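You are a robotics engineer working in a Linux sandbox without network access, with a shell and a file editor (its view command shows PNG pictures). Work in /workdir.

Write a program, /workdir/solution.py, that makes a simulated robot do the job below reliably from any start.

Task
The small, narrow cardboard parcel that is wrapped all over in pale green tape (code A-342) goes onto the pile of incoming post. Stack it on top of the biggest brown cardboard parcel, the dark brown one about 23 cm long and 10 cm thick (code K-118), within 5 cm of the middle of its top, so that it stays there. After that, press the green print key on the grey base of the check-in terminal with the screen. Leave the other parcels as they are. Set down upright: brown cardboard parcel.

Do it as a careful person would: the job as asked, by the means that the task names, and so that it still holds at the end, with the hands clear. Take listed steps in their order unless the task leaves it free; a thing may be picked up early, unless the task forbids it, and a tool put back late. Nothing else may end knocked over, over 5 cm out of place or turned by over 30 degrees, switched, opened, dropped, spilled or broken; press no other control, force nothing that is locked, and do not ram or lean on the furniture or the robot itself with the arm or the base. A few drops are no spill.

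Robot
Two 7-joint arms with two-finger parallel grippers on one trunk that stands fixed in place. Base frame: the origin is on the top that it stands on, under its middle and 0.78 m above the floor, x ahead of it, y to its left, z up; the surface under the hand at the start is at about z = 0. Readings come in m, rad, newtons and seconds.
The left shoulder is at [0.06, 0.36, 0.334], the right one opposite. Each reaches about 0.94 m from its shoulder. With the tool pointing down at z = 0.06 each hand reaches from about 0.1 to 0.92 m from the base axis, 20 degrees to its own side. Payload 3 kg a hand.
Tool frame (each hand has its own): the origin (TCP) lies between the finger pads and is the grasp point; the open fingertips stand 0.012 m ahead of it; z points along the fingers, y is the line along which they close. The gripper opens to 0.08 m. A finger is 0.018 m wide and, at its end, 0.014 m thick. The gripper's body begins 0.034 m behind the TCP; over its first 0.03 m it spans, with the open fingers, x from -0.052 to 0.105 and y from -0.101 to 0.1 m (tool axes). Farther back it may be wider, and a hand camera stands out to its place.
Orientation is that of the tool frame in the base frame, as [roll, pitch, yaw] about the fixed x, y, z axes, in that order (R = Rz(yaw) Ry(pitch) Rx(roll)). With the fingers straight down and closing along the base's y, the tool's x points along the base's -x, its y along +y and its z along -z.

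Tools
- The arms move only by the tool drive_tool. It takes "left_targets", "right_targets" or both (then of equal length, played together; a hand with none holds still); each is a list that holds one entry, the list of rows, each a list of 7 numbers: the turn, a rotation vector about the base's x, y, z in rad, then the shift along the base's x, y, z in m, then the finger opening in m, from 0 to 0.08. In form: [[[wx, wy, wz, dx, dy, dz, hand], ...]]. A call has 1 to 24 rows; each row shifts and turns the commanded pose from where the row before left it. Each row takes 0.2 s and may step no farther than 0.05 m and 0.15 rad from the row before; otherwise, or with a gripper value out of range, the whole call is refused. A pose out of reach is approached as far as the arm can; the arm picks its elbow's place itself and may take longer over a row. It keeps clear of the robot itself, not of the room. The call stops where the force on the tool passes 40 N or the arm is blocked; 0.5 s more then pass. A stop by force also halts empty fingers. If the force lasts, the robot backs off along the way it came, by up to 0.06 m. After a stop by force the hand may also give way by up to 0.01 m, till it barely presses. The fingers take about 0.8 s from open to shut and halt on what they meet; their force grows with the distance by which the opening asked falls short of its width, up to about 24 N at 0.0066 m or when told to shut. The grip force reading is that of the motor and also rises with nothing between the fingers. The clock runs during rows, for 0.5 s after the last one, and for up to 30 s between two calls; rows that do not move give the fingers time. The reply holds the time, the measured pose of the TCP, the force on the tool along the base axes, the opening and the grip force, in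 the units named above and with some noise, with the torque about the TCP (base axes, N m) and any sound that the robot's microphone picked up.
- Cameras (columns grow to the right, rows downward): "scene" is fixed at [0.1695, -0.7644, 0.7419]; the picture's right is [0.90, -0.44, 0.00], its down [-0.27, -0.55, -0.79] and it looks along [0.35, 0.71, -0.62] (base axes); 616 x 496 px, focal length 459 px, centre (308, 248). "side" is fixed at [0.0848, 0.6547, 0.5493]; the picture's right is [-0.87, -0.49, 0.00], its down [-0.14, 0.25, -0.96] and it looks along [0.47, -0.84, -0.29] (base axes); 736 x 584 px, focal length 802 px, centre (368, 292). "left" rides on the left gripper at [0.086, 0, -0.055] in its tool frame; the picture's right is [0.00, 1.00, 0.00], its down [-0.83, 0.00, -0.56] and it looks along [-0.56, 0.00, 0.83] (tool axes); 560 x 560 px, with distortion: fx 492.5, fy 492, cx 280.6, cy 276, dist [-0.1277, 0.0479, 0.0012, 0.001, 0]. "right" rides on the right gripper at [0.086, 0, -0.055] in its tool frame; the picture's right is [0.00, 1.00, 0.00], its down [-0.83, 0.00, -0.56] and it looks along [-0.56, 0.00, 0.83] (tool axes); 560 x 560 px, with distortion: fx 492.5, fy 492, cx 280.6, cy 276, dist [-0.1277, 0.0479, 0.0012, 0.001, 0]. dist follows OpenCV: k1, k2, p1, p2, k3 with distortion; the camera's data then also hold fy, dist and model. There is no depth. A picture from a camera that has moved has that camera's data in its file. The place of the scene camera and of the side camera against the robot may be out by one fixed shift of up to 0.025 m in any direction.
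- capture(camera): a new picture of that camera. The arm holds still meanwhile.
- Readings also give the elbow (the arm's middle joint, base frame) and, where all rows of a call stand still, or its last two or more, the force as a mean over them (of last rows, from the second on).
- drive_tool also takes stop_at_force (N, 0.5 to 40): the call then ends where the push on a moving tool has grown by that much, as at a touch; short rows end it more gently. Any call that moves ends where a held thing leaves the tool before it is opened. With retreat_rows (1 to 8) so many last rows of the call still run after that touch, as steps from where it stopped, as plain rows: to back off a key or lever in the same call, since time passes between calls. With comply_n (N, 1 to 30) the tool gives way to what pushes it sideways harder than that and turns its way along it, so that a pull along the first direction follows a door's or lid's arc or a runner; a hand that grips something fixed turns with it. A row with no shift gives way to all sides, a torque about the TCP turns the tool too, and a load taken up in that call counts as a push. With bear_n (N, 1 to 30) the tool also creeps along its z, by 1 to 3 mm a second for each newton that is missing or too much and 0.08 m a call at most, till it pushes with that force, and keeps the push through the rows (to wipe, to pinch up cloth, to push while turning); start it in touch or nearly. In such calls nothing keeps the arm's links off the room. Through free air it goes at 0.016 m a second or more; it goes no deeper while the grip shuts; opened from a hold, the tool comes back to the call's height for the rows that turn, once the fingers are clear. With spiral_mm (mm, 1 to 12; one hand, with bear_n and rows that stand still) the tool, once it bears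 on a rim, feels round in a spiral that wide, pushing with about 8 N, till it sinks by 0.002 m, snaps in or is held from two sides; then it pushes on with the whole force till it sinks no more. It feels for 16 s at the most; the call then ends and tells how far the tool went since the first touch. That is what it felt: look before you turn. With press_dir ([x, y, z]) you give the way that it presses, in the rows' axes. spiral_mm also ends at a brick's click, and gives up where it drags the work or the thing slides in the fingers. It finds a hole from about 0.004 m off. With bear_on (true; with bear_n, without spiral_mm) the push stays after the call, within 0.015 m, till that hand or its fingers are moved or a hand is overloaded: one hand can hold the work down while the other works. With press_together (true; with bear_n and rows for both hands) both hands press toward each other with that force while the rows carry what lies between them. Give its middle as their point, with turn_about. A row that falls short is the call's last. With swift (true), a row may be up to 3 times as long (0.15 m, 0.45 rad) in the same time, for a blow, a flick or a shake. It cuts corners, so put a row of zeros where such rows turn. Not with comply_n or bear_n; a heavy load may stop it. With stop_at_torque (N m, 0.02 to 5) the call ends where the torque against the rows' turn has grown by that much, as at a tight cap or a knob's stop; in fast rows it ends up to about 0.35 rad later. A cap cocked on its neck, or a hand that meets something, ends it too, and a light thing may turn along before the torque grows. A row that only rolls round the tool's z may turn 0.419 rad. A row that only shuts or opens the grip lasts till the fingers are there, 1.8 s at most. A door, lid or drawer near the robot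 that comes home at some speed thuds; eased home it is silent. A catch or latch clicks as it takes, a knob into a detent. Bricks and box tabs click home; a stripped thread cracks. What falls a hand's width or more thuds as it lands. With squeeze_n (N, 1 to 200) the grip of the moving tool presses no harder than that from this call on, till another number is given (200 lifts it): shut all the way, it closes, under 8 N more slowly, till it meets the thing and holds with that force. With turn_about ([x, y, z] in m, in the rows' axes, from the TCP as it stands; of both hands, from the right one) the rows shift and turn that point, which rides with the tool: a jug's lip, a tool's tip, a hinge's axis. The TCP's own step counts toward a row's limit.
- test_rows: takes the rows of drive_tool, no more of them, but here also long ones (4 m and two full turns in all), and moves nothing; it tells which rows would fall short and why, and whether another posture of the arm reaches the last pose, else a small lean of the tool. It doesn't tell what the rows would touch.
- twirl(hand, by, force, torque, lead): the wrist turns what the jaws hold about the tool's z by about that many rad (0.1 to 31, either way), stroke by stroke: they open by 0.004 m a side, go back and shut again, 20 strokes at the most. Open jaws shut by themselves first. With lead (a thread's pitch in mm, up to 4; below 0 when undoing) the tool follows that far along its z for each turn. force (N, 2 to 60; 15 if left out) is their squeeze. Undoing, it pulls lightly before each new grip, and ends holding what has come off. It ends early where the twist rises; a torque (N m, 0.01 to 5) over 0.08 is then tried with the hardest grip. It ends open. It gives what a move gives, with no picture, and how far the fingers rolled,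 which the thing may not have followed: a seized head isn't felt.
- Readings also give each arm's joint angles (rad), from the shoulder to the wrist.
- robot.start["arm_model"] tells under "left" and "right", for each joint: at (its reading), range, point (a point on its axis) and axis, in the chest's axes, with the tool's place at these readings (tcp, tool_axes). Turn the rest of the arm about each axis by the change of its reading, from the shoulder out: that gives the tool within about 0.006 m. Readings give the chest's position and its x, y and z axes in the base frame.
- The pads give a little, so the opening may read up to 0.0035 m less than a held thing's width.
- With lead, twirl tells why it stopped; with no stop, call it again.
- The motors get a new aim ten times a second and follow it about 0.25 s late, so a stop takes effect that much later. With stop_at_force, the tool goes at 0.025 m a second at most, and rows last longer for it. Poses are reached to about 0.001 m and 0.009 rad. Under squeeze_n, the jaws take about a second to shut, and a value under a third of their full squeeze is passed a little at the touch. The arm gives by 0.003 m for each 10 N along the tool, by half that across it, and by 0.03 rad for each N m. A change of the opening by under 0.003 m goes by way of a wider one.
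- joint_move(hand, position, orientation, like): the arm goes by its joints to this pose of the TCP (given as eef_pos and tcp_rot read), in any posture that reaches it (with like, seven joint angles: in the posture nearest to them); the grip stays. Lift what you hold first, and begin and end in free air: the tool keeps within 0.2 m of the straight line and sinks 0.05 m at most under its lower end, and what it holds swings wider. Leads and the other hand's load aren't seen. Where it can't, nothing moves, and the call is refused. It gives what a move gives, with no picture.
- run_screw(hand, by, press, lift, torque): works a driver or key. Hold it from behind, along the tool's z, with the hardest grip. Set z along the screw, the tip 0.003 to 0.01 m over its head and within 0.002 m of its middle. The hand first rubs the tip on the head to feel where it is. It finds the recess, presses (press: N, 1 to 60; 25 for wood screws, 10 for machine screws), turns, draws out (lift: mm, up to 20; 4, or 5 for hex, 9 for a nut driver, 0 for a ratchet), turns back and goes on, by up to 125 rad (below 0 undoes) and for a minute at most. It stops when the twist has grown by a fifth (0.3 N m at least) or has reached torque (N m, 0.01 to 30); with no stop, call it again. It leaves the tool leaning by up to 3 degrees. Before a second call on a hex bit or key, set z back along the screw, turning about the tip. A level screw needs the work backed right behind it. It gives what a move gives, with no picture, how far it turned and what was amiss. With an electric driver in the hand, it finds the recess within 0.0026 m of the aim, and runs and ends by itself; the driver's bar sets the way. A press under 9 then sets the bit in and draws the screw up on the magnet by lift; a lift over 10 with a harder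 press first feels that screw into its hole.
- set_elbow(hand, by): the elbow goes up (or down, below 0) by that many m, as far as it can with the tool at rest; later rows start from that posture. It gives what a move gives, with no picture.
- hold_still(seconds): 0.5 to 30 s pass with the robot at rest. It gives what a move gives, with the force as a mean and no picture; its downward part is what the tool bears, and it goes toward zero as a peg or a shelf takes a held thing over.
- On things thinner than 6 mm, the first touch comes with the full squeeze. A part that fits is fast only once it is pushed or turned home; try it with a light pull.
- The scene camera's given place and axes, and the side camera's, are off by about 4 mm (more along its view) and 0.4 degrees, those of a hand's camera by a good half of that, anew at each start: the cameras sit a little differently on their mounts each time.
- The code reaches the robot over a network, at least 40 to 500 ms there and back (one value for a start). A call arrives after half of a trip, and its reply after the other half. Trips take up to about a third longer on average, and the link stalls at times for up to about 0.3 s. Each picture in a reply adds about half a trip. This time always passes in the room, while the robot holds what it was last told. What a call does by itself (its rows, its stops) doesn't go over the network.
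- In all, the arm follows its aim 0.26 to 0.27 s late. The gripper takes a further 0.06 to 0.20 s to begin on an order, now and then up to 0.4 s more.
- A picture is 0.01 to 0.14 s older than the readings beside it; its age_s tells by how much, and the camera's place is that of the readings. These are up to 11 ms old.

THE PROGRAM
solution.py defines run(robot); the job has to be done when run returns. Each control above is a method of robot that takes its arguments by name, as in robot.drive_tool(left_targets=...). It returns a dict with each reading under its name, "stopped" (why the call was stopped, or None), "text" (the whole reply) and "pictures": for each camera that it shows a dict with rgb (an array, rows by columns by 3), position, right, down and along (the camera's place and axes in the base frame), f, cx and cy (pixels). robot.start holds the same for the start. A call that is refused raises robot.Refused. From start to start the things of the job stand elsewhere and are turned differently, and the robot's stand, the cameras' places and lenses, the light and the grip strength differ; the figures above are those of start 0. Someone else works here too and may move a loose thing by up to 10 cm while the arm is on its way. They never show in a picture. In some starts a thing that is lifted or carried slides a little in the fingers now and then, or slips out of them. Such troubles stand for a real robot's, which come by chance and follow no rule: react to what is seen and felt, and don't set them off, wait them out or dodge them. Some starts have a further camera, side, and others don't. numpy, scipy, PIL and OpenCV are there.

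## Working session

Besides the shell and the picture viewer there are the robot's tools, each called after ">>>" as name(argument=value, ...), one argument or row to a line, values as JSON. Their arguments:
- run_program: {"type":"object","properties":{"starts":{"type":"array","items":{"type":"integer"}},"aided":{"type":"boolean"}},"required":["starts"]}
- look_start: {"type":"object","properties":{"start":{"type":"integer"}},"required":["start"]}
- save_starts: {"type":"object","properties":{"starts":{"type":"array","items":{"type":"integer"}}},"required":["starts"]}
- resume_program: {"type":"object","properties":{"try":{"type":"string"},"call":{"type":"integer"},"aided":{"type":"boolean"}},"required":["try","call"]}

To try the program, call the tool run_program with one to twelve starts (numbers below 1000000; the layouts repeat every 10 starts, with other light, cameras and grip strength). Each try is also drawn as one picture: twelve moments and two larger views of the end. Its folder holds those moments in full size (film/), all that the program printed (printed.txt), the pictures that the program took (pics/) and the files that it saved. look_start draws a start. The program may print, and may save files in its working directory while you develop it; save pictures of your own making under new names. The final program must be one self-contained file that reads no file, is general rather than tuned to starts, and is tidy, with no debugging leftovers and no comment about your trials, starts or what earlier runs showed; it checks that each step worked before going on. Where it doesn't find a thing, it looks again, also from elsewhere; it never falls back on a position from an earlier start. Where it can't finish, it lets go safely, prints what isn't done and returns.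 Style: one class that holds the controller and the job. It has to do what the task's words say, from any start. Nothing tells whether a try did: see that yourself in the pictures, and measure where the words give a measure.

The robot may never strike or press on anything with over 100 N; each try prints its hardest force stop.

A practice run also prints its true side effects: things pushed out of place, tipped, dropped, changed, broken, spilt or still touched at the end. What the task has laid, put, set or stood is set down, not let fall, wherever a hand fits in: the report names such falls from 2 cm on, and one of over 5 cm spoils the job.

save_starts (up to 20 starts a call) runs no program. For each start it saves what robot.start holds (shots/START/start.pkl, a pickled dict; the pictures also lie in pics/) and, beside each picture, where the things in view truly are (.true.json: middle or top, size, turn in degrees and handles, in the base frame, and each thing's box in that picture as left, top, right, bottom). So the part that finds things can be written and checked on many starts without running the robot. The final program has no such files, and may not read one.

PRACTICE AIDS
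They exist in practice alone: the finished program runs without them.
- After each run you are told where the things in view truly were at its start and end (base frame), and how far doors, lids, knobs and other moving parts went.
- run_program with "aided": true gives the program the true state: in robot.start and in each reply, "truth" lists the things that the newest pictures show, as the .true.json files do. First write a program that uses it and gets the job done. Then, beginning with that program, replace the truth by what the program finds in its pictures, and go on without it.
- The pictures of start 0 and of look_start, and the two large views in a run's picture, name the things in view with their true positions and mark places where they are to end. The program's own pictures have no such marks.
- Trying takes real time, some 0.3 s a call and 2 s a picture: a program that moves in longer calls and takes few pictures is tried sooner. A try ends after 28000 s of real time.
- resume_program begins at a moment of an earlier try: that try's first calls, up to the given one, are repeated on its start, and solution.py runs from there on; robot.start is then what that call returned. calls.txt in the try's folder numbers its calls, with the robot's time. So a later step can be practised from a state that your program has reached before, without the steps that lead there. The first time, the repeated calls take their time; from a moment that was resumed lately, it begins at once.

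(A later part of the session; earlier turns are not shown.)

>>> run_program(
  starts=[2203,2209,2212],
  aided=true,
)

```text
start 2203: the program ran to its end; ended at 464 s after 249 calls; force stops 0; side effects: none; picture: runs/047_start2203/film.png
truly, at the start (base frame, m): cardboard parcel middle [0.327, -0.303, 0.036], turned -102.0 degrees; cardboard parcel middle [0.607, 0.227, 0.196], turned -105.0 degrees; print key middle [0.532, -0.145, 0.049], slid to -0.0 (shut 0.0, open 0.003); large padded mailer middle [0.584, 0.254, 0.122], turned -95.0 degrees; padded mailer middle [0.609, 0.222, 0.118], turned -95.0 degrees; parcel terminal plug middle [0.77, -0.38, 0.16], turned -90.0 degrees; dark mailing bag middle [0.52, 0.306, 0.087], turned -74.0 degrees; mode dial middle [0.548, -0.262, 0.054], turned to -40.0 degrees (shut -40.0, open 40.0); cardboard parcel middle [0.702, 0.115, 0.056], turned -86.0 degrees; cardboard parcel middle [0.589, 0.306, 0.035], turned -76.0 degrees; printer lid middle [0.639, -0.47, 0.085], turned to -0.0 degrees (shut 0.0, open 105.0); undo key middle [0.532, -0.192, 0.049], slid to -0.0 (shut 0.0, open 0.003); feed key middle [0.555, -0.5, 0.08], slid to -0.0 (shut 0.0, open 0.003); cardboard parcel middle [0.702, 0.355, 0.056], turned -98.0 degrees; cardboard parcel middle [0.442, 0.317, 0.04], turned -65.0 degrees; scanner plug middle [0.635, -0.085, 0.069], turned -90.0 degrees
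truly, at the end (base frame, m): cardboard parcel middle [0.336, -0.184, 0.036], turned 176.0 degrees; cardboard parcel middle [0.607, 0.227, 0.196], turned -105.0 degrees; print key middle [0.532, -0.145, 0.049], slid to -0.0 (shut 0.0, open 0.003); scanner cord middle [0.33, 0.029, 0.01]; terminal power switch middle [0.536, -0.08, 0.048], turned to 12.0 degrees (shut -12.0, open 12.0); undo key middle [0.532, -0.192, 0.049], slid to -0.0 (shut 0.0, open 0.003); mode dial middle [0.548, -0.262, 0.054], turned to -40.0 degrees (shut -40.0, open 40.0); scanner plug middle [0.635, -0.085, 0.069], turned -90.0 degrees; padded mailer middle [0.446, 0.21, 0.007], turned -118.0 degrees; large padded mailer middle [0.584, 0.254, 0.122], turned -95.0 degrees; padded mailer middle [0.609, 0.222, 0.118], turned -95.0 degrees
truly, parts that move: print key slides from 0 (shut) to 3 (open) mm: -0 at the start, -0 to -0 on the way, -0 at the end; mode dial turns from -40 (shut) to 40 (open) degrees: -40 at the start, -40 to -40 on the way, -40 at the end; printer lid turns from 0 (shut) to 105 (open) degrees: -0 at the start, -0 to -0 on the way, -0 at the end; undo key slides from 0 (shut) to 3 (open) mm: -0 at the start, -0 to -0 on the way, -0 at the end; feed key slides from 0 (shut) to 3 (open) mm: -0 at the start, -0 to -0 on the way, -0 at the end; terminal power switch turns from -12 (shut) to 12 (open) degrees: 12 at the start, 12 to 12 on the way, 12 at the end; parcel scale tare button slides from 0 (shut) to 2 (open) mm: -0 at the start, -0 to -0 on the way, -0 at the end
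Done: the green parcel stands on the brown one and the print key was pressed.

start 2209: the program ran to its end; ended at 418 s after 241 calls; force stops 1, the hardest at 40 N; side effects: none; picture: runs/047_start2209/film.png
truly, at the start (base frame, m): cardboard parcel middle [0.296, -0.291, 0.036], turned -124.0 degrees; cardboard parcel middle [0.607, 0.227, 0.196], turned -105.0 degrees; print key middle [0.532, -0.145, 0.049], slid to -0.0 (shut 0.0, open 0.003); large padded mailer middle [0.584, 0.254, 0.122], turned -95.0 degrees; padded mailer middle [0.609, 0.222, 0.118], turned -95.0 degrees; dark mailing bag middle [0.52, 0.306, 0.087], turned -74.0 degrees; mode dial middle [0.548, -0.262, 0.054], turned to -40.0 degrees (shut -40.0, open 40.0); undo key middle [0.532, -0.192, 0.049], slid to -0.0 (shut 0.0, open 0.003); cardboard parcel middle [0.702, 0.115, 0.056], turned -86.0 degrees; parcel terminal plug middle [0.77, -0.38, 0.16], turned -90.0 degrees; terminal power switch middle [0.536, -0.08, 0.048], turned to 12.0 degrees (shut -12.0, open 12.0); scanner plug middle [0.635, -0.085, 0.069], turned -90.0 degrees; cardboard parcel middle [0.589, 0.306, 0.035], turned -76.0 degrees; feed key middle [0.555, -0.5, 0.08], slid to -0.0 (shut 0.0, open 0.003)
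truly, at the end (base frame, m): cardboard parcel middle [0.355, -0.25, 0.036], turned -127.0 degrees; cardboard parcel middle [0.607, 0.227, 0.196], turned -105.0 degrees; print key middle [0.532, -0.145, 0.049], slid to -0.0 (shut 0.0, open 0.003); mode dial middle [0.548, -0.262, 0.054], turned to -40.0 degrees (shut -40.0, open 40.0); undo key middle [0.532, -0.192, 0.049], slid to -0.0 (shut 0.0, open 0.003); terminal power switch middle [0.536, -0.08, 0.048], turned to 12.0 degrees (shut -12.0, open 12.0); feed key middle [0.555, -0.5, 0.08], slid to -0.0 (shut 0.0, open 0.003); scanner plug middle [0.635, -0.085, 0.069], turned -90.0 degrees; label printer middle [0.61, -0.47, 0.039], turned -90.0 degrees; printer lid middle [0.639, -0.47, 0.085], turned to -0.0 degrees (shut 0.0, open 105.0); parcel terminal plug middle [0.77, -0.38, 0.16], turned -90.0 degrees; scanner cord middle [0.33, 0.025, 0.01]; parcel terminal cord middle [0.733, -0.366, 0.04]; parcel scale middle [0.345, -0.64, 0.19], turned -90.0 degrees
truly, parts that move: print key slides from 0 (shut) to 3 (open) mm: -0 at the start, -0 to -0 on the way, -0 at the end; mode dial turns from -40 (shut) to 40 (open) degrees: -40 at the start, -40 to -40 on the way, -40 at the end; undo key slides from 0 (shut) to 3 (open) mm: -0 at the start, -0 to -0 on the way, -0 at the end; terminal power switch turns from -12 (shut) to 12 (open) degrees: 12 at the start, 12 to 12 on the way, 12 at the end; feed key slides from 0 (shut) to 3 (open) mm: -0 at the start, -0 to -0 on the way, -0 at the end; printer lid turns from 0 (shut) to 105 (open) degrees: -0 at the start, -0 to -0 on the way, -0 at the end; parcel scale tare button slides from 0 (shut) to 2 (open) mm: -0 at the start, -0 to -0 on the way, -0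 at the end
Done: the green parcel stands on the brown one and the print key was pressed.

start 2212: the program ran to its end; ended at 425 s after 226 calls; force stops 0; side effects: none; picture: runs/047_start2212/film.png
truly, at the start (base frame, m): cardboard parcel middle [0.26, -0.291, 0.036], turned 102.0 degrees; cardboard parcel middle [0.607, 0.227, 0.196], turned -105.0 degrees; print key middle [0.532, -0.145, 0.049], slid to -0.0 (shut 0.0, open 0.003); parcel terminal plug middle [0.77, -0.38, 0.16], turned -90.0 degrees; large padded mailer middle [0.584, 0.254, 0.122], turned -95.0 degrees; padded mailer middle [0.609, 0.222, 0.118], turned -95.0 degrees; cardboard parcel middle [0.702, 0.115, 0.056], turned -86.0 degrees; printer lid middle [0.639, -0.47, 0.085], turned to -0.0 degrees (shut 0.0, open 105.0); mode dial middle [0.548, -0.262, 0.054], turned to -40.0 degrees (shut -40.0, open 40.0); feed key middle [0.555, -0.5, 0.08], slid to -0.0 (shut 0.0, open 0.003); dark mailing bag middle [0.52, 0.306, 0.087], turned -74.0 degrees; scanner plug middle [0.635, -0.085, 0.069], turned -90.0 degrees; undo key middle [0.532, -0.192, 0.049], slid to -0.0 (shut 0.0, open 0.003); parcel terminal cord middle [0.733, -0.366, 0.04]
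truly, at the end (base frame, m): cardboard parcel middle [0.336, -0.192, 0.036], turned 175.0 degrees; cardboard parcel middle [0.607, 0.227, 0.196], turned -105.0 degrees; print key middle [0.532, -0.145, 0.049], slid to -0.0 (shut 0.0, open 0.003); scanner cord middle [0.329, 0.027, 0.01]; undo key middle [0.532, -0.192, 0.049], slid to -0.0 (shut 0.0, open 0.003); terminal power switch middle [0.536, -0.08, 0.048], turned to 12.0 degrees (shut -12.0, open 12.0); mode dial middle [0.548, -0.262, 0.054], turned to -40.0 degrees (shut -40.0, open 40.0); scanner plug middle [0.635, -0.085, 0.069], turned -90.0 degrees
truly, parts that move: print key slides from 0 (shut) to 3 (open) mm: -0 at the start, -0 to -0 on the way, -0 at the end; printer lid turns from 0 (shut) to 105 (open) degrees: -0 at the start, -0 to -0 on the way, -0 at the end; mode dial turns from -40 (shut) to 40 (open) degrees: -40 at the start, -40 to -40 on the way, -40 at the end; feed key slides from 0 (shut) to 3 (open) mm: -0 at the start, -0 to -0 on the way, -0 at the end; undo key slides from 0 (shut) to 3 (open) mm: -0 at the start, -0 to -0 on the way, -0 at the end; terminal power switch turns from -12 (shut) to 12 (open) degrees: 12 at the start, 12 to 12 on the way, 12 at the end
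Done: the green parcel stands on the brown one and the print key was pressed.
```

```bash
cd /workdir && cp dev/job_v5.py solution.py; grep -h EXP runs/047_*/log.txt | sed -E 's/EXP //; s/lean //; s/ off / /; s/ across / /; s/ moved / m/; s/ turn / t/' | sort -s -k1,1n -k2,2n | awk '{k=$1" "$2; $1=$2=""; gsub(/ +/," "); a[k]=a[k]" |"$0} END{for(k in a) print k": "a[k]}' | sort -n
```

```text
-0.5 0.000:  | 0.2 m78 t0
-0.5 0.045:  | 0.6 m77 t-3 | 0.9 m76 t-16 | 1.0 m81 t4 | 0.3 m76 t1 | 0.4 m80 t-1 | 0.9 m78 t13 | 0.9 m76 t15 | -0.9 m77 t21
-0.5 0.090:  | -0.9 m66 t-7 | 0.9 m77 t2 | 0.5 m78 t1
-0.3 0.000:  | 0.2 m78 t0 | -1.0 m77 t-0 | 1.0 m77 t-0
-0.3 0.045:  | 0.6 m79 t4 | -0.9 m78 t5 | -0.3 m80 t1 | -0.5 m78 t1 | -0.3 m79 t1 | 0.5 m83 t-3 | 1.0 m76 t-11 | 0.1 m79 t2 | -1.0 m79 t1
-0.3 0.090:  | 0.3 m87 t3 | 0.6 m80 t-2 | -0.3 m80 t-1 | 0.1 m79 t1 | -0.9 m61 t18 | 0.3 m81 t3
0.0 0.000:  | 0.7 m77 t-0 | 0.4 m-0 t0 STOP40 | 0.3 m76 t-1 | -0.5 m75 t1 | -0.8 m82 t1 | 0.6 m80 t0
0.0 0.045:  | 0.4 m79 t-0 | -0.2 m77 t1 | 0.9 m75 t-0 | 0.3 m81 t1
0.0 0.090:  | -0.4 m77 t-1 | 0.6 m86 t-2 | -0.4 m81 t-0 | -1.0 m76 t-3 | 0.8 m77 t-1 | 0.5 m72 t2 | 0.9 m74 t5 | -0.0 m79 t0
0.3 0.000:  | -0.6 m78 t-1 | -0.7 m14 t13
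0.3 0.045:  | -0.9 m80 t-13 | 0.2 m81 t-1 | 0.2 m76 t-1 | 0.8 m77 t9 | 0.1 m79 t-3 | -0.1 m79 t4 | -0.7 m83 t6 | -0.4 m76 t2 | -0.6 m80 t8 | 0.3 m81 t-0 | -0.2 m81 t1
0.3 0.090:  | -0.9 m78 t2 | -0.9 m-8 t1
0.5 0.000:  | -0.0 m80 t-1
0.5 0.045:  | -0.9 m71 t-3 | 0.9 m83 t-3 | 0.0 m79 t-2 | -0.1 m-1 t-3 | 0.5 m-13 t-13
0.5 0.090:  | -0.9 m56 t-26 | -0.9 m61 t-22 | -0.9 m59 t-19
```

```bash
cd /workdir && awk 'length>120{print FILENAME": "FNR": "length}' dev/job.py; python3 -m pyflakes dev/job.py 2>&1 | head; grep -n -i -E "truth|open\(|pickle|trial|start [0-9]" dev/job.py; sed -n '/def drags/,/def close_in/p' dev/job.py; cp dev/job.py dev/job_v7.py; cp dev/job.py solution.py; md5sum solution.py
```

```text
python3.13: No module named pyflakes
    def drags(self, parcel):
        """All ways to draw the parcel toward a free place, with one or both open fingertips on its top."""
        pull = (self.free_spot() - parcel.top) * [1, 1, 0]
        if norm(pull) < 0.03 or parcel.top[2] > GREEN[2] + 0.03:
            return
        across = level(parcel.yaw + np.pi / 2)
        rear = parcel.top - 0.018 * across * (across @ pull) / norm(pull)   # pressed here, it doesn't tip as it slides
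        pull *= DRAG / max(norm(pull), DRAG)
        for hand, side, lean, offset in product(OTHER, (np.pi / 2, -np.pi / 2), LEANS, TOUCH_OFFSETS):
            heading, strain = wrist_turn(hand, parcel.top, parcel.yaw + side)
            pose = backed_off(pose_at(rear + offset * level(parcel.yaw), heading, lean), FINGERTIP)
            cost = 10 + 20 * abs(offset) + self.awkwardness(hand, pose, lean, strain)
            below = shifted(pose, -0.012 * UP)
            way = [backed_off(pose, *HOVER), shifted(pose, 0.025 * UP), below, shifted(below, pull)]
            yield SimpleNamespace(hand=hand, pull=pull, cost=cost, way=way, act=self.draw_clear)

    def choose(self, parcel):
        """The least awkward grasp or drag that its arm reaches."""
        for option in sorted([*self.grasps(parcel), *self.drags(parcel)], key=lambda option: option.cost):
            self.park(OTHER[option.hand])
            if self.reaches(option.hand, *self.route(option.hand, option.way[0]), *option.way[1:]):
                return option
        raise RuntimeError("no hand can get at the green parcel where it stands")

    def draw_clear(self, parcel, drag):
        """Draw the parcel by its top out of a corner where it can't be grasped well."""
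        hand, (hover, above, below, _) = drag.hand, drag.way
        self.spent.append(below)
        if not self.travel(hand, hover):
            return
        seen = see_green(self.look(hand), parcel.top, parcel)
        if seen and apart(seen, parcel) > 0.015:
            return
        if self.move(hand, above, step=0.02) and self.feel(hand, below, 4.0):
            here = self.aim[hand]
            self.move(hand, *[here] * 6, shifted(here, drag.pull), step=0.006, bear_n=14.0, press_dir=[0, 0, -1])
        self.move(hand, shifted(self.aim[hand], 0.025 * UP), step=0.005)
        self.aim_at_rest(hand)
        self.move(hand, backed_off(self.aim[hand], *HOVER))

    def close_in(self, parcel, grasp):
3ad360a1018fae0579e93f0c854f0773  solution.py
```

>>> run_program(
  starts=[3000,3101,3202,3303,3404,3505,3606,3707,3808,3909,4010,4111],
)

```text
start 3000: the program ran to its end; ended at 121 s after 84 calls; force stops 0; side effects: none; picture: runs/048_start3000/film.png
truly, at the start (base frame, m): cardboard parcel middle [0.32, -0.404, 0.036], turned -75.0 degrees; cardboard parcel middle [0.607, 0.177, 0.196], turned -105.0 degrees; print key middle [0.532, -0.195, 0.049], slid to -0.0 (shut 0.0, open 0.003); parcel terminal plug middle [0.77, -0.43, 0.16], turned -90.0 degrees; printer lid middle [0.639, -0.52, 0.085], turned to -0.0 degrees (shut 0.0, open 105.0); feed key middle [0.555, -0.55, 0.08], slid to -0.0 (shut 0.0, open 0.003); mode dial middle [0.548, -0.312, 0.054], turned to -40.0 degrees (shut -40.0, open 40.0); large padded mailer middle [0.584, 0.204, 0.122], turned -95.0 degrees; padded mailer middle [0.609, 0.172, 0.118], turned -95.0 degrees; undo key middle [0.532, -0.242, 0.049], slid to -0.0 (shut 0.0, open 0.003);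 label printer middle [0.61, -0.52, 0.039], turned -90.0 degrees
truly, at the end (base frame, m): cardboard parcel middle [0.605, 0.176, 0.274], turned -105.0 degrees; cardboard parcel middle [0.607, 0.177, 0.196], turned -105.0 degrees; print key middle [0.532, -0.195, 0.049], slid to -0.0 (shut 0.0, open 0.003); large padded mailer middle [0.584, 0.204, 0.122], turned -95.0 degrees; padded mailer middle [0.609, 0.172, 0.118], turned -95.0 degrees; dark mailing bag middle [0.52, 0.256, 0.087], turned -74.0 degrees
truly, parts that move: print key slides from 0 (shut) to 3 (open) mm: -0 at the start, -0 to 3 on the way, -0 at the end; printer lid turns from 0 (shut) to 105 (open) degrees: -0 at the start, -0 to -0 on the way, -0 at the end; feed key slides from 0 (shut) to 3 (open) mm: -0 at the start, -0 to -0 on the way, -0 at the end; mode dial turns from -40 (shut) to 40 (open) degrees: -40 at the start, -40 to -40 on the way, -40 at the end; undo key slides from 0 (shut) to 3 (open) mm: -0 at the start, -0 to -0 on the way, -0 at the end; terminal power switch turns from -12 (shut) to 12 (open) degrees: 12 at the start, 12 to 12 on the way, 12 at the end
Done: the green parcel stands on the brown one and the print key was pressed.

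start 3101: the program ran to its end; ended at 132 s after 96 calls; force stops 0; side effects: none; picture: runs/048_start3101/film.png
truly, at the start (base frame, m): cardboard parcel middle [0.234, -0.271, 0.036], turned -159.0 degrees; cardboard parcel middle [0.607, 0.227, 0.196], turned -105.0 degrees; print key middle [0.532, -0.145, 0.049], slid to -0.0 (shut 0.0, open 0.003); large padded mailer middle [0.584, 0.254, 0.122], turned -95.0 degrees; padded mailer middle [0.609, 0.222, 0.118], turned -95.0 degrees; parcel terminal plug middle [0.77, -0.38, 0.16], turned -90.0 degrees; mode dial middle [0.548, -0.262, 0.054], turned to -40.0 degrees (shut -40.0, open 40.0); dark mailing bag middle [0.52, 0.306, 0.087], turned -74.0 degrees; undo key middle [0.532, -0.192, 0.049], slid to -0.0 (shut 0.0, open 0.003); printer lid middle [0.639, -0.47, 0.085], turned to -0.0 degrees (shut 0.0, open 105.0); cardboard parcel middle [0.702, 0.115, 0.056], turned -86.0 degrees; cardboard parcel middle [0.702, 0.355, 0.056], turned -98.0 degrees; feed key middle [0.555, -0.5, 0.08], slid to -0.0 (shut 0.0, open 0.003); scanner plug middle [0.635, -0.085, 0.069], turned -90.0 degrees; cardboard parcel middle [0.589, 0.306, 0.035], turned -76.0 degrees; terminal power switch middle [0.536, -0.08, 0.048], turned to 12.0 degrees (shut -12.0, open 12.0)
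truly, at the end (base frame, m): cardboard parcel middle [0.604, 0.223, 0.273], turned -106.0 degrees; cardboard parcel middle [0.607, 0.227, 0.196], turned -106.0 degrees; print key middle [0.532, -0.145, 0.049], slid to -0.0 (shut 0.0, open 0.003); large padded mailer middle [0.584, 0.254, 0.122], turned -95.0 degrees; padded mailer middle [0.609, 0.222, 0.118], turned -95.0 degrees; dark mailing bag middle [0.52, 0.306, 0.087], turned -74.0 degrees
truly, parts that move: print key slides from 0 (shut) to 3 (open) mm: -0 at the start, -0 to 3 on the way, -0 at the end; mode dial turns from -40 (shut) to 40 (open) degrees: -40 at the start, -40 to -40 on the way, -40 at the end; undo key slides from 0 (shut) to 3 (open) mm: -0 at the start, -0 to -0 on the way, -0 at the end; printer lid turns from 0 (shut) to 105 (open) degrees: -0 at the start, -0 to -0 on the way, -0 at the end; feed key slides from 0 (shut) to 3 (open) mm: -0 at the start, -0 to -0 on the way, -0 at the end; terminal power switch turns from -12 (shut) to 12 (open) degrees: 12 at the start, 12 to 12 on the way, 12 at the end
Done: the green parcel stands on the brown one and the print key was pressed.

start 3202: the program ran to its end; ended at 113 s after 63 calls; force stops 0; side effects: none; picture: runs/048_start3202/film.png
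truly, at the start (base frame, m): cardboard parcel middle [0.26, -0.291, 0.036], turned 102.0 degrees; cardboard parcel middle [0.607, 0.227, 0.196], turned -105.0 degrees; print key middle [0.532, -0.145, 0.049], slid to -0.0 (shut 0.0, open 0.003); large padded mailer middle [0.584, 0.254, 0.122], turned -95.0 degrees; padded mailer middle [0.609, 0.222, 0.118], turned -95.0 degrees; parcel terminal plug middle [0.77, -0.38, 0.16], turned -90.0 degrees; dark mailing bag middle [0.52, 0.306, 0.087], turned -74.0 degrees
truly, at the end (base frame, m): cardboard parcel middle [0.602, 0.225, 0.274], turned -106.0 degrees; cardboard parcel middle [0.607, 0.227, 0.196], turned -105.0 degrees; print key middle [0.532, -0.145, 0.049], slid to -0.0 (shut 0.0, open 0.003); large padded mailer middle [0.584, 0.254, 0.122], turned -95.0 degrees; padded mailer middle [0.609, 0.222, 0.118], turned -95.0 degrees; dark mailing bag middle [0.52, 0.306, 0.087], turned -74.0 degrees; rubber stamp middle [0.31, -0.91, 0.129], turned -80.0 degrees
truly, parts that move: print key slides from 0 (shut) to 3 (open) mm: -0 at the start, -0 to 3 on the way, -0 at the end; mode dial turns from -40 (shut) to 40 (open) degrees: -40 at the start, -40 to -40 on the way, -40 at the end; undo key slides from 0 (shut) to 3 (open) mm: -0 at the start, -0 to -0 on the way, -0 at the end; terminal power switch turns from -12 (shut) to 12 (open) degrees: 12 at the start, 12 to 12 on the way, 12 at the end; feed key slides from 0 (shut) to 3 (open) mm: -0 at the start, -0 to -0 on the way, -0 at the end; printer lid turns from 0 (shut) to 105 (open) degrees: -0 at the start, -0 to -0 on the way, -0 at the end
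Done: the green parcel stands on the brown one and the print key was pressed.

start 3303: the program ran to its end; ended at 91 s after 56 calls; force stops 0; side effects: none; picture: runs/048_start3303/film.png
truly, at the start (base frame, m): cardboard parcel middle [0.327, -0.303, 0.036], turned -102.0 degrees; cardboard parcel middle [0.607, 0.227, 0.196], turned -105.0 degrees; print key middle [0.532, -0.145, 0.049], slid to -0.0 (shut 0.0, open 0.003); large padded mailer middle [0.584, 0.254, 0.122], turned -95.0 degrees; mode dial middle [0.548, -0.262, 0.054], turned to -40.0 degrees (shut -40.0, open 40.0); undo key middle [0.532, -0.192, 0.049], slid to -0.0 (shut 0.0, open 0.003); padded mailer middle [0.609, 0.222, 0.118], turned -95.0 degrees; parcel terminal plug middle [0.77, -0.38, 0.16], turned -90.0 degrees; feed key middle [0.555, -0.5, 0.08], slid to -0.0 (shut 0.0, open 0.003); terminal power switch middle [0.536, -0.08, 0.048], turned to 12.0 degrees (shut -12.0, open 12.0); dark mailing bag middle [0.52, 0.306, 0.087], turned -74.0 degrees
truly, at the end (base frame, m): cardboard parcel middle [0.603, 0.227, 0.274], turned -105.0 degrees; cardboard parcel middle [0.607, 0.227, 0.196], turned -106.0 degrees; print key middle [0.532, -0.145, 0.049], slid to -0.0 (shut 0.0, open 0.003); large padded mailer middle [0.584, 0.254, 0.122], turned -95.0 degrees; padded mailer middle [0.609, 0.222, 0.118], turned -95.0 degrees; dark mailing bag middle [0.52, 0.306, 0.087], turned -74.0 degrees
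truly, parts that move: print key slides from 0 (shut) to 3 (open) mm: -0 at the start, -0 to 3 on the way, -0 at the end; mode dial turns from -40 (shut) to 40 (open) degrees: -40 at the start, -40 to -40 on the way, -40 at the end; undo key slides from 0 (shut) to 3 (open) mm: -0 at the start, -0 to -0 on the way, -0 at the end; feed key slides from 0 (shut) to 3 (open) mm: -0 at the start, -0 to -0 on the way, -0 at the end; terminal power switch turns from -12 (shut) to 12 (open) degrees: 12 at the start, 12 to 12 on the way, 12 at the end; printer lid turns from 0 (shut) to 105 (open) degrees: -0 at the start, -0 to -0 on the way, -0 at the end
Done: the green parcel stands on the brown one and the print key was pressed.

start 3404: the program ran to its end; ended at 90 s after 63 calls; force stops 0; side effects: none; picture: runs/048_start3404/film.png
truly, at the start (base frame, m): cardboard parcel middle [0.34, -0.271, 0.036], turned -141.0 degrees; cardboard parcel middle [0.607, 0.227, 0.196], turned -105.0 degrees; print key middle [0.532, -0.145, 0.049], slid to -0.0 (shut 0.0, open 0.003); large padded mailer middle [0.584, 0.254, 0.122], turned -95.0 degrees; parcel terminal plug middle [0.77, -0.38, 0.16], turned -90.0 degrees; padded mailer middle [0.609, 0.222, 0.118], turned -95.0 degrees; dark mailing bag middle [0.52, 0.306, 0.087], turned -74.0 degrees; printer lid middle [0.639, -0.47, 0.085], turned to -0.0 degrees (shut 0.0, open 105.0); mode dial middle [0.548, -0.262, 0.054], turned to -40.0 degrees (shut -40.0, open 40.0); feed key middle [0.555, -0.5, 0.08], slid to -0.0 (shut 0.0, open 0.003); undo key middle [0.532, -0.192, 0.049], slid to -0.0 (shut 0.0, open 0.003); parcel terminal cord middle [0.733, -0.366, 0.04]; label printer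 middle [0.61, -0.47, 0.039], turned -90.0 degrees; cardboard parcel middle [0.589, 0.306, 0.035], turned -76.0 degrees; label printer plug middle [0.77, -0.62, 0.16], turned -90.0 degrees; cardboard parcel middle [0.702, 0.115, 0.056], turned -86.0 degrees
truly, at the end (base frame, m): cardboard parcel middle [0.605, 0.226, 0.274], turned -105.0 degrees; cardboard parcel middle [0.607, 0.227, 0.196], turned -105.0 degrees; print key middle [0.532, -0.145, 0.049], slid to -0.0 (shut 0.0, open 0.003); large padded mailer middle [0.584, 0.254, 0.122], turned -95.0 degrees; padded mailer middle [0.609, 0.222, 0.118], turned -95.0 degrees; dark mailing bag middle [0.52, 0.306, 0.087], turned -74.0 degrees
truly, parts that move: print key slides from 0 (shut) to 3 (open) mm: -0 at the start, -0 to 3 on the way, -0 at the end; printer lid turns from 0 (shut) to 105 (open) degrees: -0 at the start, -0 to -0 on the way, -0 at the end; mode dial turns from -40 (shut) to 40 (open) degrees: -40 at the start, -40 to -40 on the way, -40 at the end; feed key slides from 0 (shut) to 3 (open) mm: -0 at the start, -0 to -0 on the way, -0 at the end; undo key slides from 0 (shut) to 3 (open) mm: -0 at the start, -0 to -0 on the way, -0 at the end; terminal power switch turns from -12 (shut) to 12 (open) degrees: 12 at the start, 12 to 12 on the way, 12 at the end
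Done: the green parcel stands on the brown one and the print key was pressed.

start 3505: the program ran to its end; ended at 101 s after 56 calls; force stops 0; side effects: none; picture: runs/048_start3505/film.png
truly, at the start (base frame, m): cardboard parcel middle [0.313, -0.379, 0.036], turned -157.0 degrees; cardboard parcel middle [0.607, 0.227, 0.196], turned -105.0 degrees; print key middle [0.532, -0.145, 0.049], slid to -0.0 (shut 0.0, open 0.003); parcel terminal plug middle [0.77, -0.38, 0.16], turned -90.0 degrees; mode dial middle [0.548, -0.262, 0.054], turned to -40.0 degrees (shut -40.0, open 40.0); printer lid middle [0.639, -0.47, 0.085], turned to -0.0 degrees (shut 0.0, open 105.0); feed key middle [0.555, -0.5, 0.08], slid to -0.0 (shut 0.0, open 0.003); large padded mailer middle [0.584, 0.254, 0.122], turned -95.0 degrees; undo key middle [0.532, -0.192, 0.049], slid to -0.0 (shut 0.0, open 0.003)
truly, at the end (base frame, m): cardboard parcel middle [0.604, 0.222, 0.273], turned -105.0 degrees; cardboard parcel middle [0.607, 0.227, 0.196], turned -105.0 degrees; print key middle [0.532, -0.145, 0.049], slid to -0.0 (shut 0.0, open 0.003); large padded mailer middle [0.584, 0.254, 0.122], turned -95.0 degrees; padded mailer middle [0.609, 0.222, 0.118], turned -95.0 degrees; dark mailing bag middle [0.52, 0.306, 0.087], turned -74.0 degrees; rubber stamp middle [0.31, -0.91, 0.129], turned -80.0 degrees
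truly, parts that move: print key slides from 0 (shut) to 3 (open) mm: -0 at the start, -0 to 3 on the way, -0 at the end; mode dial turns from -40 (shut) to 40 (open) degrees: -40 at the start, -40 to -40 on the way, -40 at the end; printer lid turns from 0 (shut) to 105 (open) degrees: -0 at the start, -0 to -0 on the way, -0 at the end; feed key slides from 0 (shut) to 3 (open) mm: -0 at the start, -0 to -0 on the way, -0 at the end; undo key slides from 0 (shut) to 3 (open) mm: -0 at the start, -0 to -0 on the way, -0 at the end; terminal power switch turns from -12 (shut) to 12 (open) degrees: 12 at the start, 12 to 12 on the way, 12 at the end; parcel scale tare button slides from 0 (shut) to 2 (open) mm: -0 at the start, -0 to -0 on the way, -0 at the end
Done: the green parcel stands on the brown one and the print key was pressed.

start 3606: the program ran to its end; ended at 97 s after 55 calls; force stops 0; side effects: none; picture: runs/048_start3606/film.png
truly, at the start (base frame, m): cardboard parcel middle [0.324, -0.219, 0.036], turned 9.0 degrees; cardboard parcel middle [0.607, 0.227, 0.196], turned -105.0 degrees; print key middle [0.532, -0.145, 0.049], slid to -0.0 (shut 0.0, open 0.003); parcel terminal plug middle [0.77, -0.38, 0.16], turned -90.0 degrees; large padded mailer middle [0.584, 0.254, 0.122], turned -95.0 degrees; padded mailer middle [0.609, 0.222, 0.118], turned -95.0 degrees; printer lid middle [0.639, -0.47, 0.085], turned to -0.0 degrees (shut 0.0, open 105.0); feed key middle [0.555, -0.5, 0.08], slid to -0.0 (shut 0.0, open 0.003); dark mailing bag middle [0.52, 0.306, 0.087], turned -74.0 degrees; mode dial middle [0.548, -0.262, 0.054], turned to -40.0 degrees (shut -40.0, open 40.0); label printer plug middle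 [0.77, -0.62, 0.16], turned -90.0 degrees; label printer middle [0.61, -0.47, 0.039], turned -90.0 degrees; parcel terminal cord middle [0.733, -0.366, 0.04]; cardboard parcel middle [0.702, 0.115, 0.056], turned -86.0 degrees; undo key middle [0.532, -0.192, 0.049], slid to -0.0 (shut 0.0, open 0.003); cardboard parcel middle [0.589, 0.306, 0.035], turned -76.0 degrees
truly, at the end (base frame, m): cardboard parcel middle [0.608, 0.222, 0.273], turned 75.0 degrees; cardboard parcel middle [0.607, 0.227, 0.196], turned -105.0 degrees; print key middle [0.532, -0.145, 0.049], slid to -0.0 (shut 0.0, open 0.003); large padded mailer middle [0.584, 0.254, 0.122], turned -95.0 degrees; padded mailer middle [0.609, 0.222, 0.118], turned -95.0 degrees; dark mailing bag middle [0.52, 0.306, 0.087], turned -74.0 degrees
truly, parts that move: print key slides from 0 (shut) to 3 (open) mm: -0 at the start, -0 to 3 on the way, -0 at the end; printer lid turns from 0 (shut) to 105 (open) degrees: -0 at the start, -0 to -0 on the way, -0 at the end; feed key slides from 0 (shut) to 3 (open) mm: -0 at the start, -0 to -0 on the way, -0 at the end; mode dial turns from -40 (shut) to 40 (open) degrees: -40 at the start, -40 to -40 on the way, -40 at the end; undo key slides from 0 (shut) to 3 (open) mm: -0 at the start, -0 to -0 on the way, -0 at the end; terminal power switch turns from -12 (shut) to 12 (open) degrees: 12 at the start, 12 to 12 on the way, 12 at the end
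Done: the green parcel stands on the brown one and the print key was pressed.

start 3707: the program ran to its end; ended at 148 s after 91 calls; force stops 0; side effects: none; picture: runs/048_start3707/film.png
truly, at the start (base frame, m): cardboard parcel middle [0.285, -0.417, 0.036], turned 138.0 degrees; cardboard parcel middle [0.607, 0.227, 0.196], turned -105.0 degrees; print key middle [0.532, -0.145, 0.049], slid to -0.0 (shut 0.0, open 0.003); large padded mailer middle [0.584, 0.254, 0.122], turned -95.0 degrees; padded mailer middle [0.609, 0.222, 0.118], turned -95.0 degrees; feed key middle [0.555, -0.5, 0.08], slid to -0.0 (shut 0.0, open 0.003); printer lid middle [0.639, -0.47, 0.085], turned to -0.0 degrees (shut 0.0, open 105.0); parcel terminal plug middle [0.77, -0.38, 0.16], turned -90.0 degrees
truly, at the end (base frame, m): cardboard parcel middle [0.604, 0.226, 0.274], turned -105.0 degrees; cardboard parcel middle [0.607, 0.227, 0.196], turned -106.0 degrees; print key middle [0.532, -0.145, 0.049], slid to -0.0 (shut 0.0, open 0.003); large padded mailer middle [0.584, 0.254, 0.122], turned -95.0 degrees; padded mailer middle [0.609, 0.222, 0.118], turned -95.0 degrees; dark mailing bag middle [0.52, 0.306, 0.087], turned -74.0 degrees
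truly, parts that move: print key slides from 0 (shut) to 3 (open) mm: -0 at the start, -0 to 3 on the way, -0 at the end; feed key slides from 0 (shut) to 3 (open) mm: -0 at the start, -0 to -0 on the way, -0 at the end; printer lid turns from 0 (shut) to 105 (open) degrees: -0 at the start, -0 to -0 on the way, -0 at the end; mode dial turns from -40 (shut) to 40 (open) degrees: -40 at the start, -40 to -40 on the way, -40 at the end; undo key slides from 0 (shut) to 3 (open) mm: -0 at the start, -0 to -0 on the way, -0 at the end; terminal power switch turns from -12 (shut) to 12 (open) degrees: 12 at the start, 12 to 12 on the way, 12 at the end; parcel scale tare button slides from 0 (shut) to 2 (open) mm: -0 at the start, -0 to -0 on the way, -0 at the end
Done: the green parcel stands on the brown one and the print key was pressed.

start 3808: the program ran to its end; ended at 142 s after 70 calls; force stops 0; side effects: none; picture: runs/048_start3808/film.png
truly, at the start (base frame, m): cardboard parcel middle [0.216, -0.212, 0.036], turned -166.0 degrees; cardboard parcel middle [0.607, 0.277, 0.196], turned -105.0 degrees; print key middle [0.532, -0.095, 0.049], slid to -0.0 (shut 0.0, open 0.003); parcel terminal plug middle [0.77, -0.33, 0.16], turned -90.0 degrees; large padded mailer middle [0.584, 0.304, 0.122], turned -95.0 degrees; padded mailer middle [0.609, 0.272, 0.118], turned -95.0 degrees; mode dial middle [0.548, -0.212, 0.054], turned to -40.0 degrees (shut -40.0, open 40.0); printer lid middle [0.639, -0.42, 0.085], turned to -0.0 degrees (shut 0.0, open 105.0); undo key middle [0.532, -0.142, 0.049], slid to -0.0 (shut 0.0, open 0.003); feed key middle [0.555, -0.45, 0.08], slid to -0.0 (shut 0.0, open 0.003)
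truly, at the end (base frame, m): cardboard parcel middle [0.603, 0.274, 0.273], turned -105.0 degrees; cardboard parcel middle [0.607, 0.277, 0.196], turned -105.0 degrees; print key middle [0.532, -0.095, 0.049], slid to -0.0 (shut 0.0, open 0.003); large padded mailer middle [0.584, 0.304, 0.122], turned -95.0 degrees; padded mailer middle [0.609, 0.272, 0.118], turned -95.0 degrees; rubber stamp middle [0.31, -0.86, 0.129], turned -80.0 degrees; dark mailing bag middle [0.52, 0.356, 0.087], turned -74.0 degrees
truly, parts that move: print key slides from 0 (shut) to 3 (open) mm: -0 at the start, -0 to 3 on the way, -0 at the end; mode dial turns from -40 (shut) to 40 (open) degrees: -40 at the start, -40 to -40 on the way, -40 at the end; printer lid turns from 0 (shut) to 105 (open) degrees: -0 at the start, -0 to -0 on the way, -0 at the end; undo key slides from 0 (shut) to 3 (open) mm: -0 at the start, -0 to -0 on the way, -0 at the end; feed key slides from 0 (shut) to 3 (open) mm: -0 at the start, -0 to -0 on the way, -0 at the end; terminal power switch turns from -12 (shut) to 12 (open) degrees: 12 at the start, 12 to 12 on the way, 12 at the end; parcel scale tare button slides from 0 (shut) to 2 (open) mm: -0 at the start, -0 to -0 on the way, -0 at the end
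Done: the green parcel stands on the brown one and the print key was pressed.

start 3909: the program ran to its end; ended at 121 s after 71 calls; force stops 0; side effects: none; picture: runs/048_start3909/film.png
truly, at the start (base frame, m): cardboard parcel middle [0.296, -0.291, 0.036], turned -124.0 degrees; cardboard parcel middle [0.607, 0.227, 0.196], turned -105.0 degrees; print key middle [0.532, -0.145, 0.049], slid to -0.0 (shut 0.0, open 0.003); parcel terminal plug middle [0.77, -0.38, 0.16], turned -90.0 degrees; large padded mailer middle [0.584, 0.254, 0.122], turned -95.0 degrees; padded mailer middle [0.609, 0.222, 0.118], turned -95.0 degrees; printer lid middle [0.639, -0.47, 0.085], turned to -0.0 degrees (shut 0.0, open 105.0); feed key middle [0.555, -0.5, 0.08], slid to -0.0 (shut 0.0, open 0.003); mode dial middle [0.548, -0.262, 0.054], turned to -40.0 degrees (shut -40.0, open 40.0); dark mailing bag middle [0.52, 0.306, 0.087], turned -74.0 degrees; label printer plug middle [0.77, -0.62, 0.16], turned -90.0 degrees; label printer middle [0.61, -0.47, 0.039], turned -90.0 degrees; parcel terminal cord middle [0.733, -0.366, 0.04]; undo key middle [0.532, -0.192, 0.049], slid to -0.0 (shut 0.0, open 0.003); cardboard parcel middle [0.702, 0.115, 0.056], turned -86.0 degrees; cardboard parcel middle [0.589, 0.306, 0.035], turned -76.0 degrees
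truly, at the end (base frame, m): cardboard parcel middle [0.604, 0.227, 0.274], turned -105.0 degrees; cardboard parcel middle [0.607, 0.227, 0.196], turned -106.0 degrees; print key middle [0.532, -0.145, 0.049], slid to -0.0 (shut 0.0, open 0.003); large padded mailer middle [0.584, 0.254, 0.122], turned -95.0 degrees; padded mailer middle [0.609, 0.222, 0.118], turned -95.0 degrees; dark mailing bag middle [0.52, 0.306, 0.087], turned -74.0 degrees
truly, parts that move: print key slides from 0 (shut) to 3 (open) mm: -0 at the start, -0 to 3 on the way, -0 at the end; printer lid turns from 0 (shut) to 105 (open) degrees: -0 at the start, -0 to -0 on the way, -0 at the end; feed key slides from 0 (shut) to 3 (open) mm: -0 at the start, -0 to -0 on the way, -0 at the end; mode dial turns from -40 (shut) to 40 (open) degrees: -40 at the start, -40 to -40 on the way, -40 at the end; undo key slides from 0 (shut) to 3 (open) mm: -0 at the start, -0 to -0 on the way, -0 at the end; terminal power switch turns from -12 (shut) to 12 (open) degrees: 12 at the start, 12 to 12 on the way, 12 at the end
Done: the green parcel stands on the brown one and the print key was pressed.

start 4010: the program ran to its end; ended at 126 s after 83 calls; force stops 0; side effects: none; picture: runs/048_start4010/film.png
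truly, at the start (base frame, m): cardboard parcel middle [0.32, -0.404, 0.036], turned -75.0 degrees; cardboard parcel middle [0.607, 0.177, 0.196], turned -105.0 degrees; print key middle [0.532, -0.195, 0.049], slid to -0.0 (shut 0.0, open 0.003); large padded mailer middle [0.584, 0.204, 0.122], turned -95.0 degrees; padded mailer middle [0.609, 0.172, 0.118], turned -95.0 degrees; parcel terminal plug middle [0.77, -0.43, 0.16], turned -90.0 degrees; feed key middle [0.555, -0.55, 0.08], slid to -0.0 (shut 0.0, open 0.003); printer lid middle [0.639, -0.52, 0.085], turned to -0.0 degrees (shut 0.0, open 105.0); mode dial middle [0.548, -0.312, 0.054], turned to -40.0 degrees (shut -40.0, open 40.0); dark mailing bag middle [0.52, 0.256, 0.087], turned -74.0 degrees; label printer middle [0.61, -0.52, 0.039], turned -90.0 degrees; terminal power switch middle [0.536, -0.13, 0.048], turned to 12.0 degrees (shut -12.0, open 12.0); scanner plug middle [0.635, -0.135, 0.069], turned -90.0 degrees
truly, at the end (base frame, m): cardboard parcel middle [0.602, 0.177, 0.274], turned -105.0 degrees; cardboard parcel middle [0.607, 0.177, 0.196], turned -105.0 degrees; print key middle [0.532, -0.195, 0.049], slid to -0.0 (shut 0.0, open 0.003); large padded mailer middle [0.584, 0.204, 0.122], turned -95.0 degrees; padded mailer middle [0.609, 0.172, 0.118], turned -95.0 degrees; dark mailing bag middle [0.52, 0.256, 0.087], turned -74.0 degrees
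truly, parts that move: print key slides from 0 (shut) to 3 (open) mm: -0 at the start, -0 to 3 on the way, -0 at the end; feed key slides from 0 (shut) to 3 (open) mm: -0 at the start, -0 to -0 on the way, -0 at the end; printer lid turns from 0 (shut) to 105 (open) degrees: -0 at the start, -0 to -0 on the way, -0 at the end; mode dial turns from -40 (shut) to 40 (open) degrees: -40 at the start, -40 to -40 on the way, -40 at the end; terminal power switch turns from -12 (shut) to 12 (open) degrees: 12 at the start, 12 to 12 on the way, 12 at the end; undo key slides from 0 (shut) to 3 (open) mm: -0 at the start, -0 to -0 on the way, -0 at the end; parcel scale tare button slides from 0 (shut) to 2 (open) mm: -0 at the start, -0 to -0 on the way, -0 at the end
Done: the green parcel stands on the brown one and the print key was pressed.

start 4111: the program ran to its end; ended at 193 s after 176 calls; force stops 0; side effects: none; picture: runs/048_start4111/film.png
truly, at the start (base frame, m): cardboard parcel middle [0.234, -0.271, 0.036], turned -159.0 degrees; cardboard parcel middle [0.607, 0.227, 0.196], turned -105.0 degrees; print key middle [0.532, -0.145, 0.049], slid to -0.0 (shut 0.0, open 0.003); parcel terminal plug middle [0.77, -0.38, 0.16], turned -90.0 degrees; mode dial middle [0.548, -0.262, 0.054], turned to -40.0 degrees (shut -40.0, open 40.0); large padded mailer middle [0.584, 0.254, 0.122], turned -95.0 degrees; printer lid middle [0.639, -0.47, 0.085], turned to -0.0 degrees (shut 0.0, open 105.0); undo key middle [0.532, -0.192, 0.049], slid to -0.0 (shut 0.0, open 0.003); padded mailer middle [0.609, 0.222, 0.118], turned -95.0 degrees; feed key middle [0.555, -0.5, 0.08], slid to -0.0 (shut 0.0, open 0.003); scanner plug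 middle [0.635, -0.085, 0.069], turned -90.0 degrees
truly, at the end (base frame, m): cardboard parcel middle [0.606, 0.224, 0.273], turned -106.0 degrees; cardboard parcel middle [0.607, 0.227, 0.196], turned -106.0 degrees; print key middle [0.532, -0.145, 0.049], slid to -0.0 (shut 0.0, open 0.003); large padded mailer middle [0.584, 0.254, 0.122], turned -95.0 degrees; padded mailer middle [0.609, 0.222, 0.118], turned -95.0 degrees; dark mailing bag middle [0.52, 0.306, 0.087], turned -74.0 degrees
truly, parts that move: print key slides from 0 (shut) to 3 (open) mm: -0 at the start, -0 to 3 on the way, -0 at the end; mode dial turns from -40 (shut) to 40 (open) degrees: -40 at the start, -40 to -40 on the way, -40 at the end; printer lid turns from 0 (shut) to 105 (open) degrees: -0 at the start, -0 to -0 on the way, -0 at the end; undo key slides from 0 (shut) to 3 (open) mm: -0 at the start, -0 to -0 on the way, -0 at the end; feed key slides from 0 (shut) to 3 (open) mm: -0 at the start, -0 to -0 on the way, -0 at the end; terminal power switch turns from -12 (shut) to 12 (open) degrees: 12 at the start, 12 to 12 on the way, 12 at the end; parcel scale tare button slides from 0 (shut) to 2 (open) mm: -0 at the start, -0 to -0 on the way, -0 at the end
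Done: the green parcel stands on the brown one and the print key was pressed.
```

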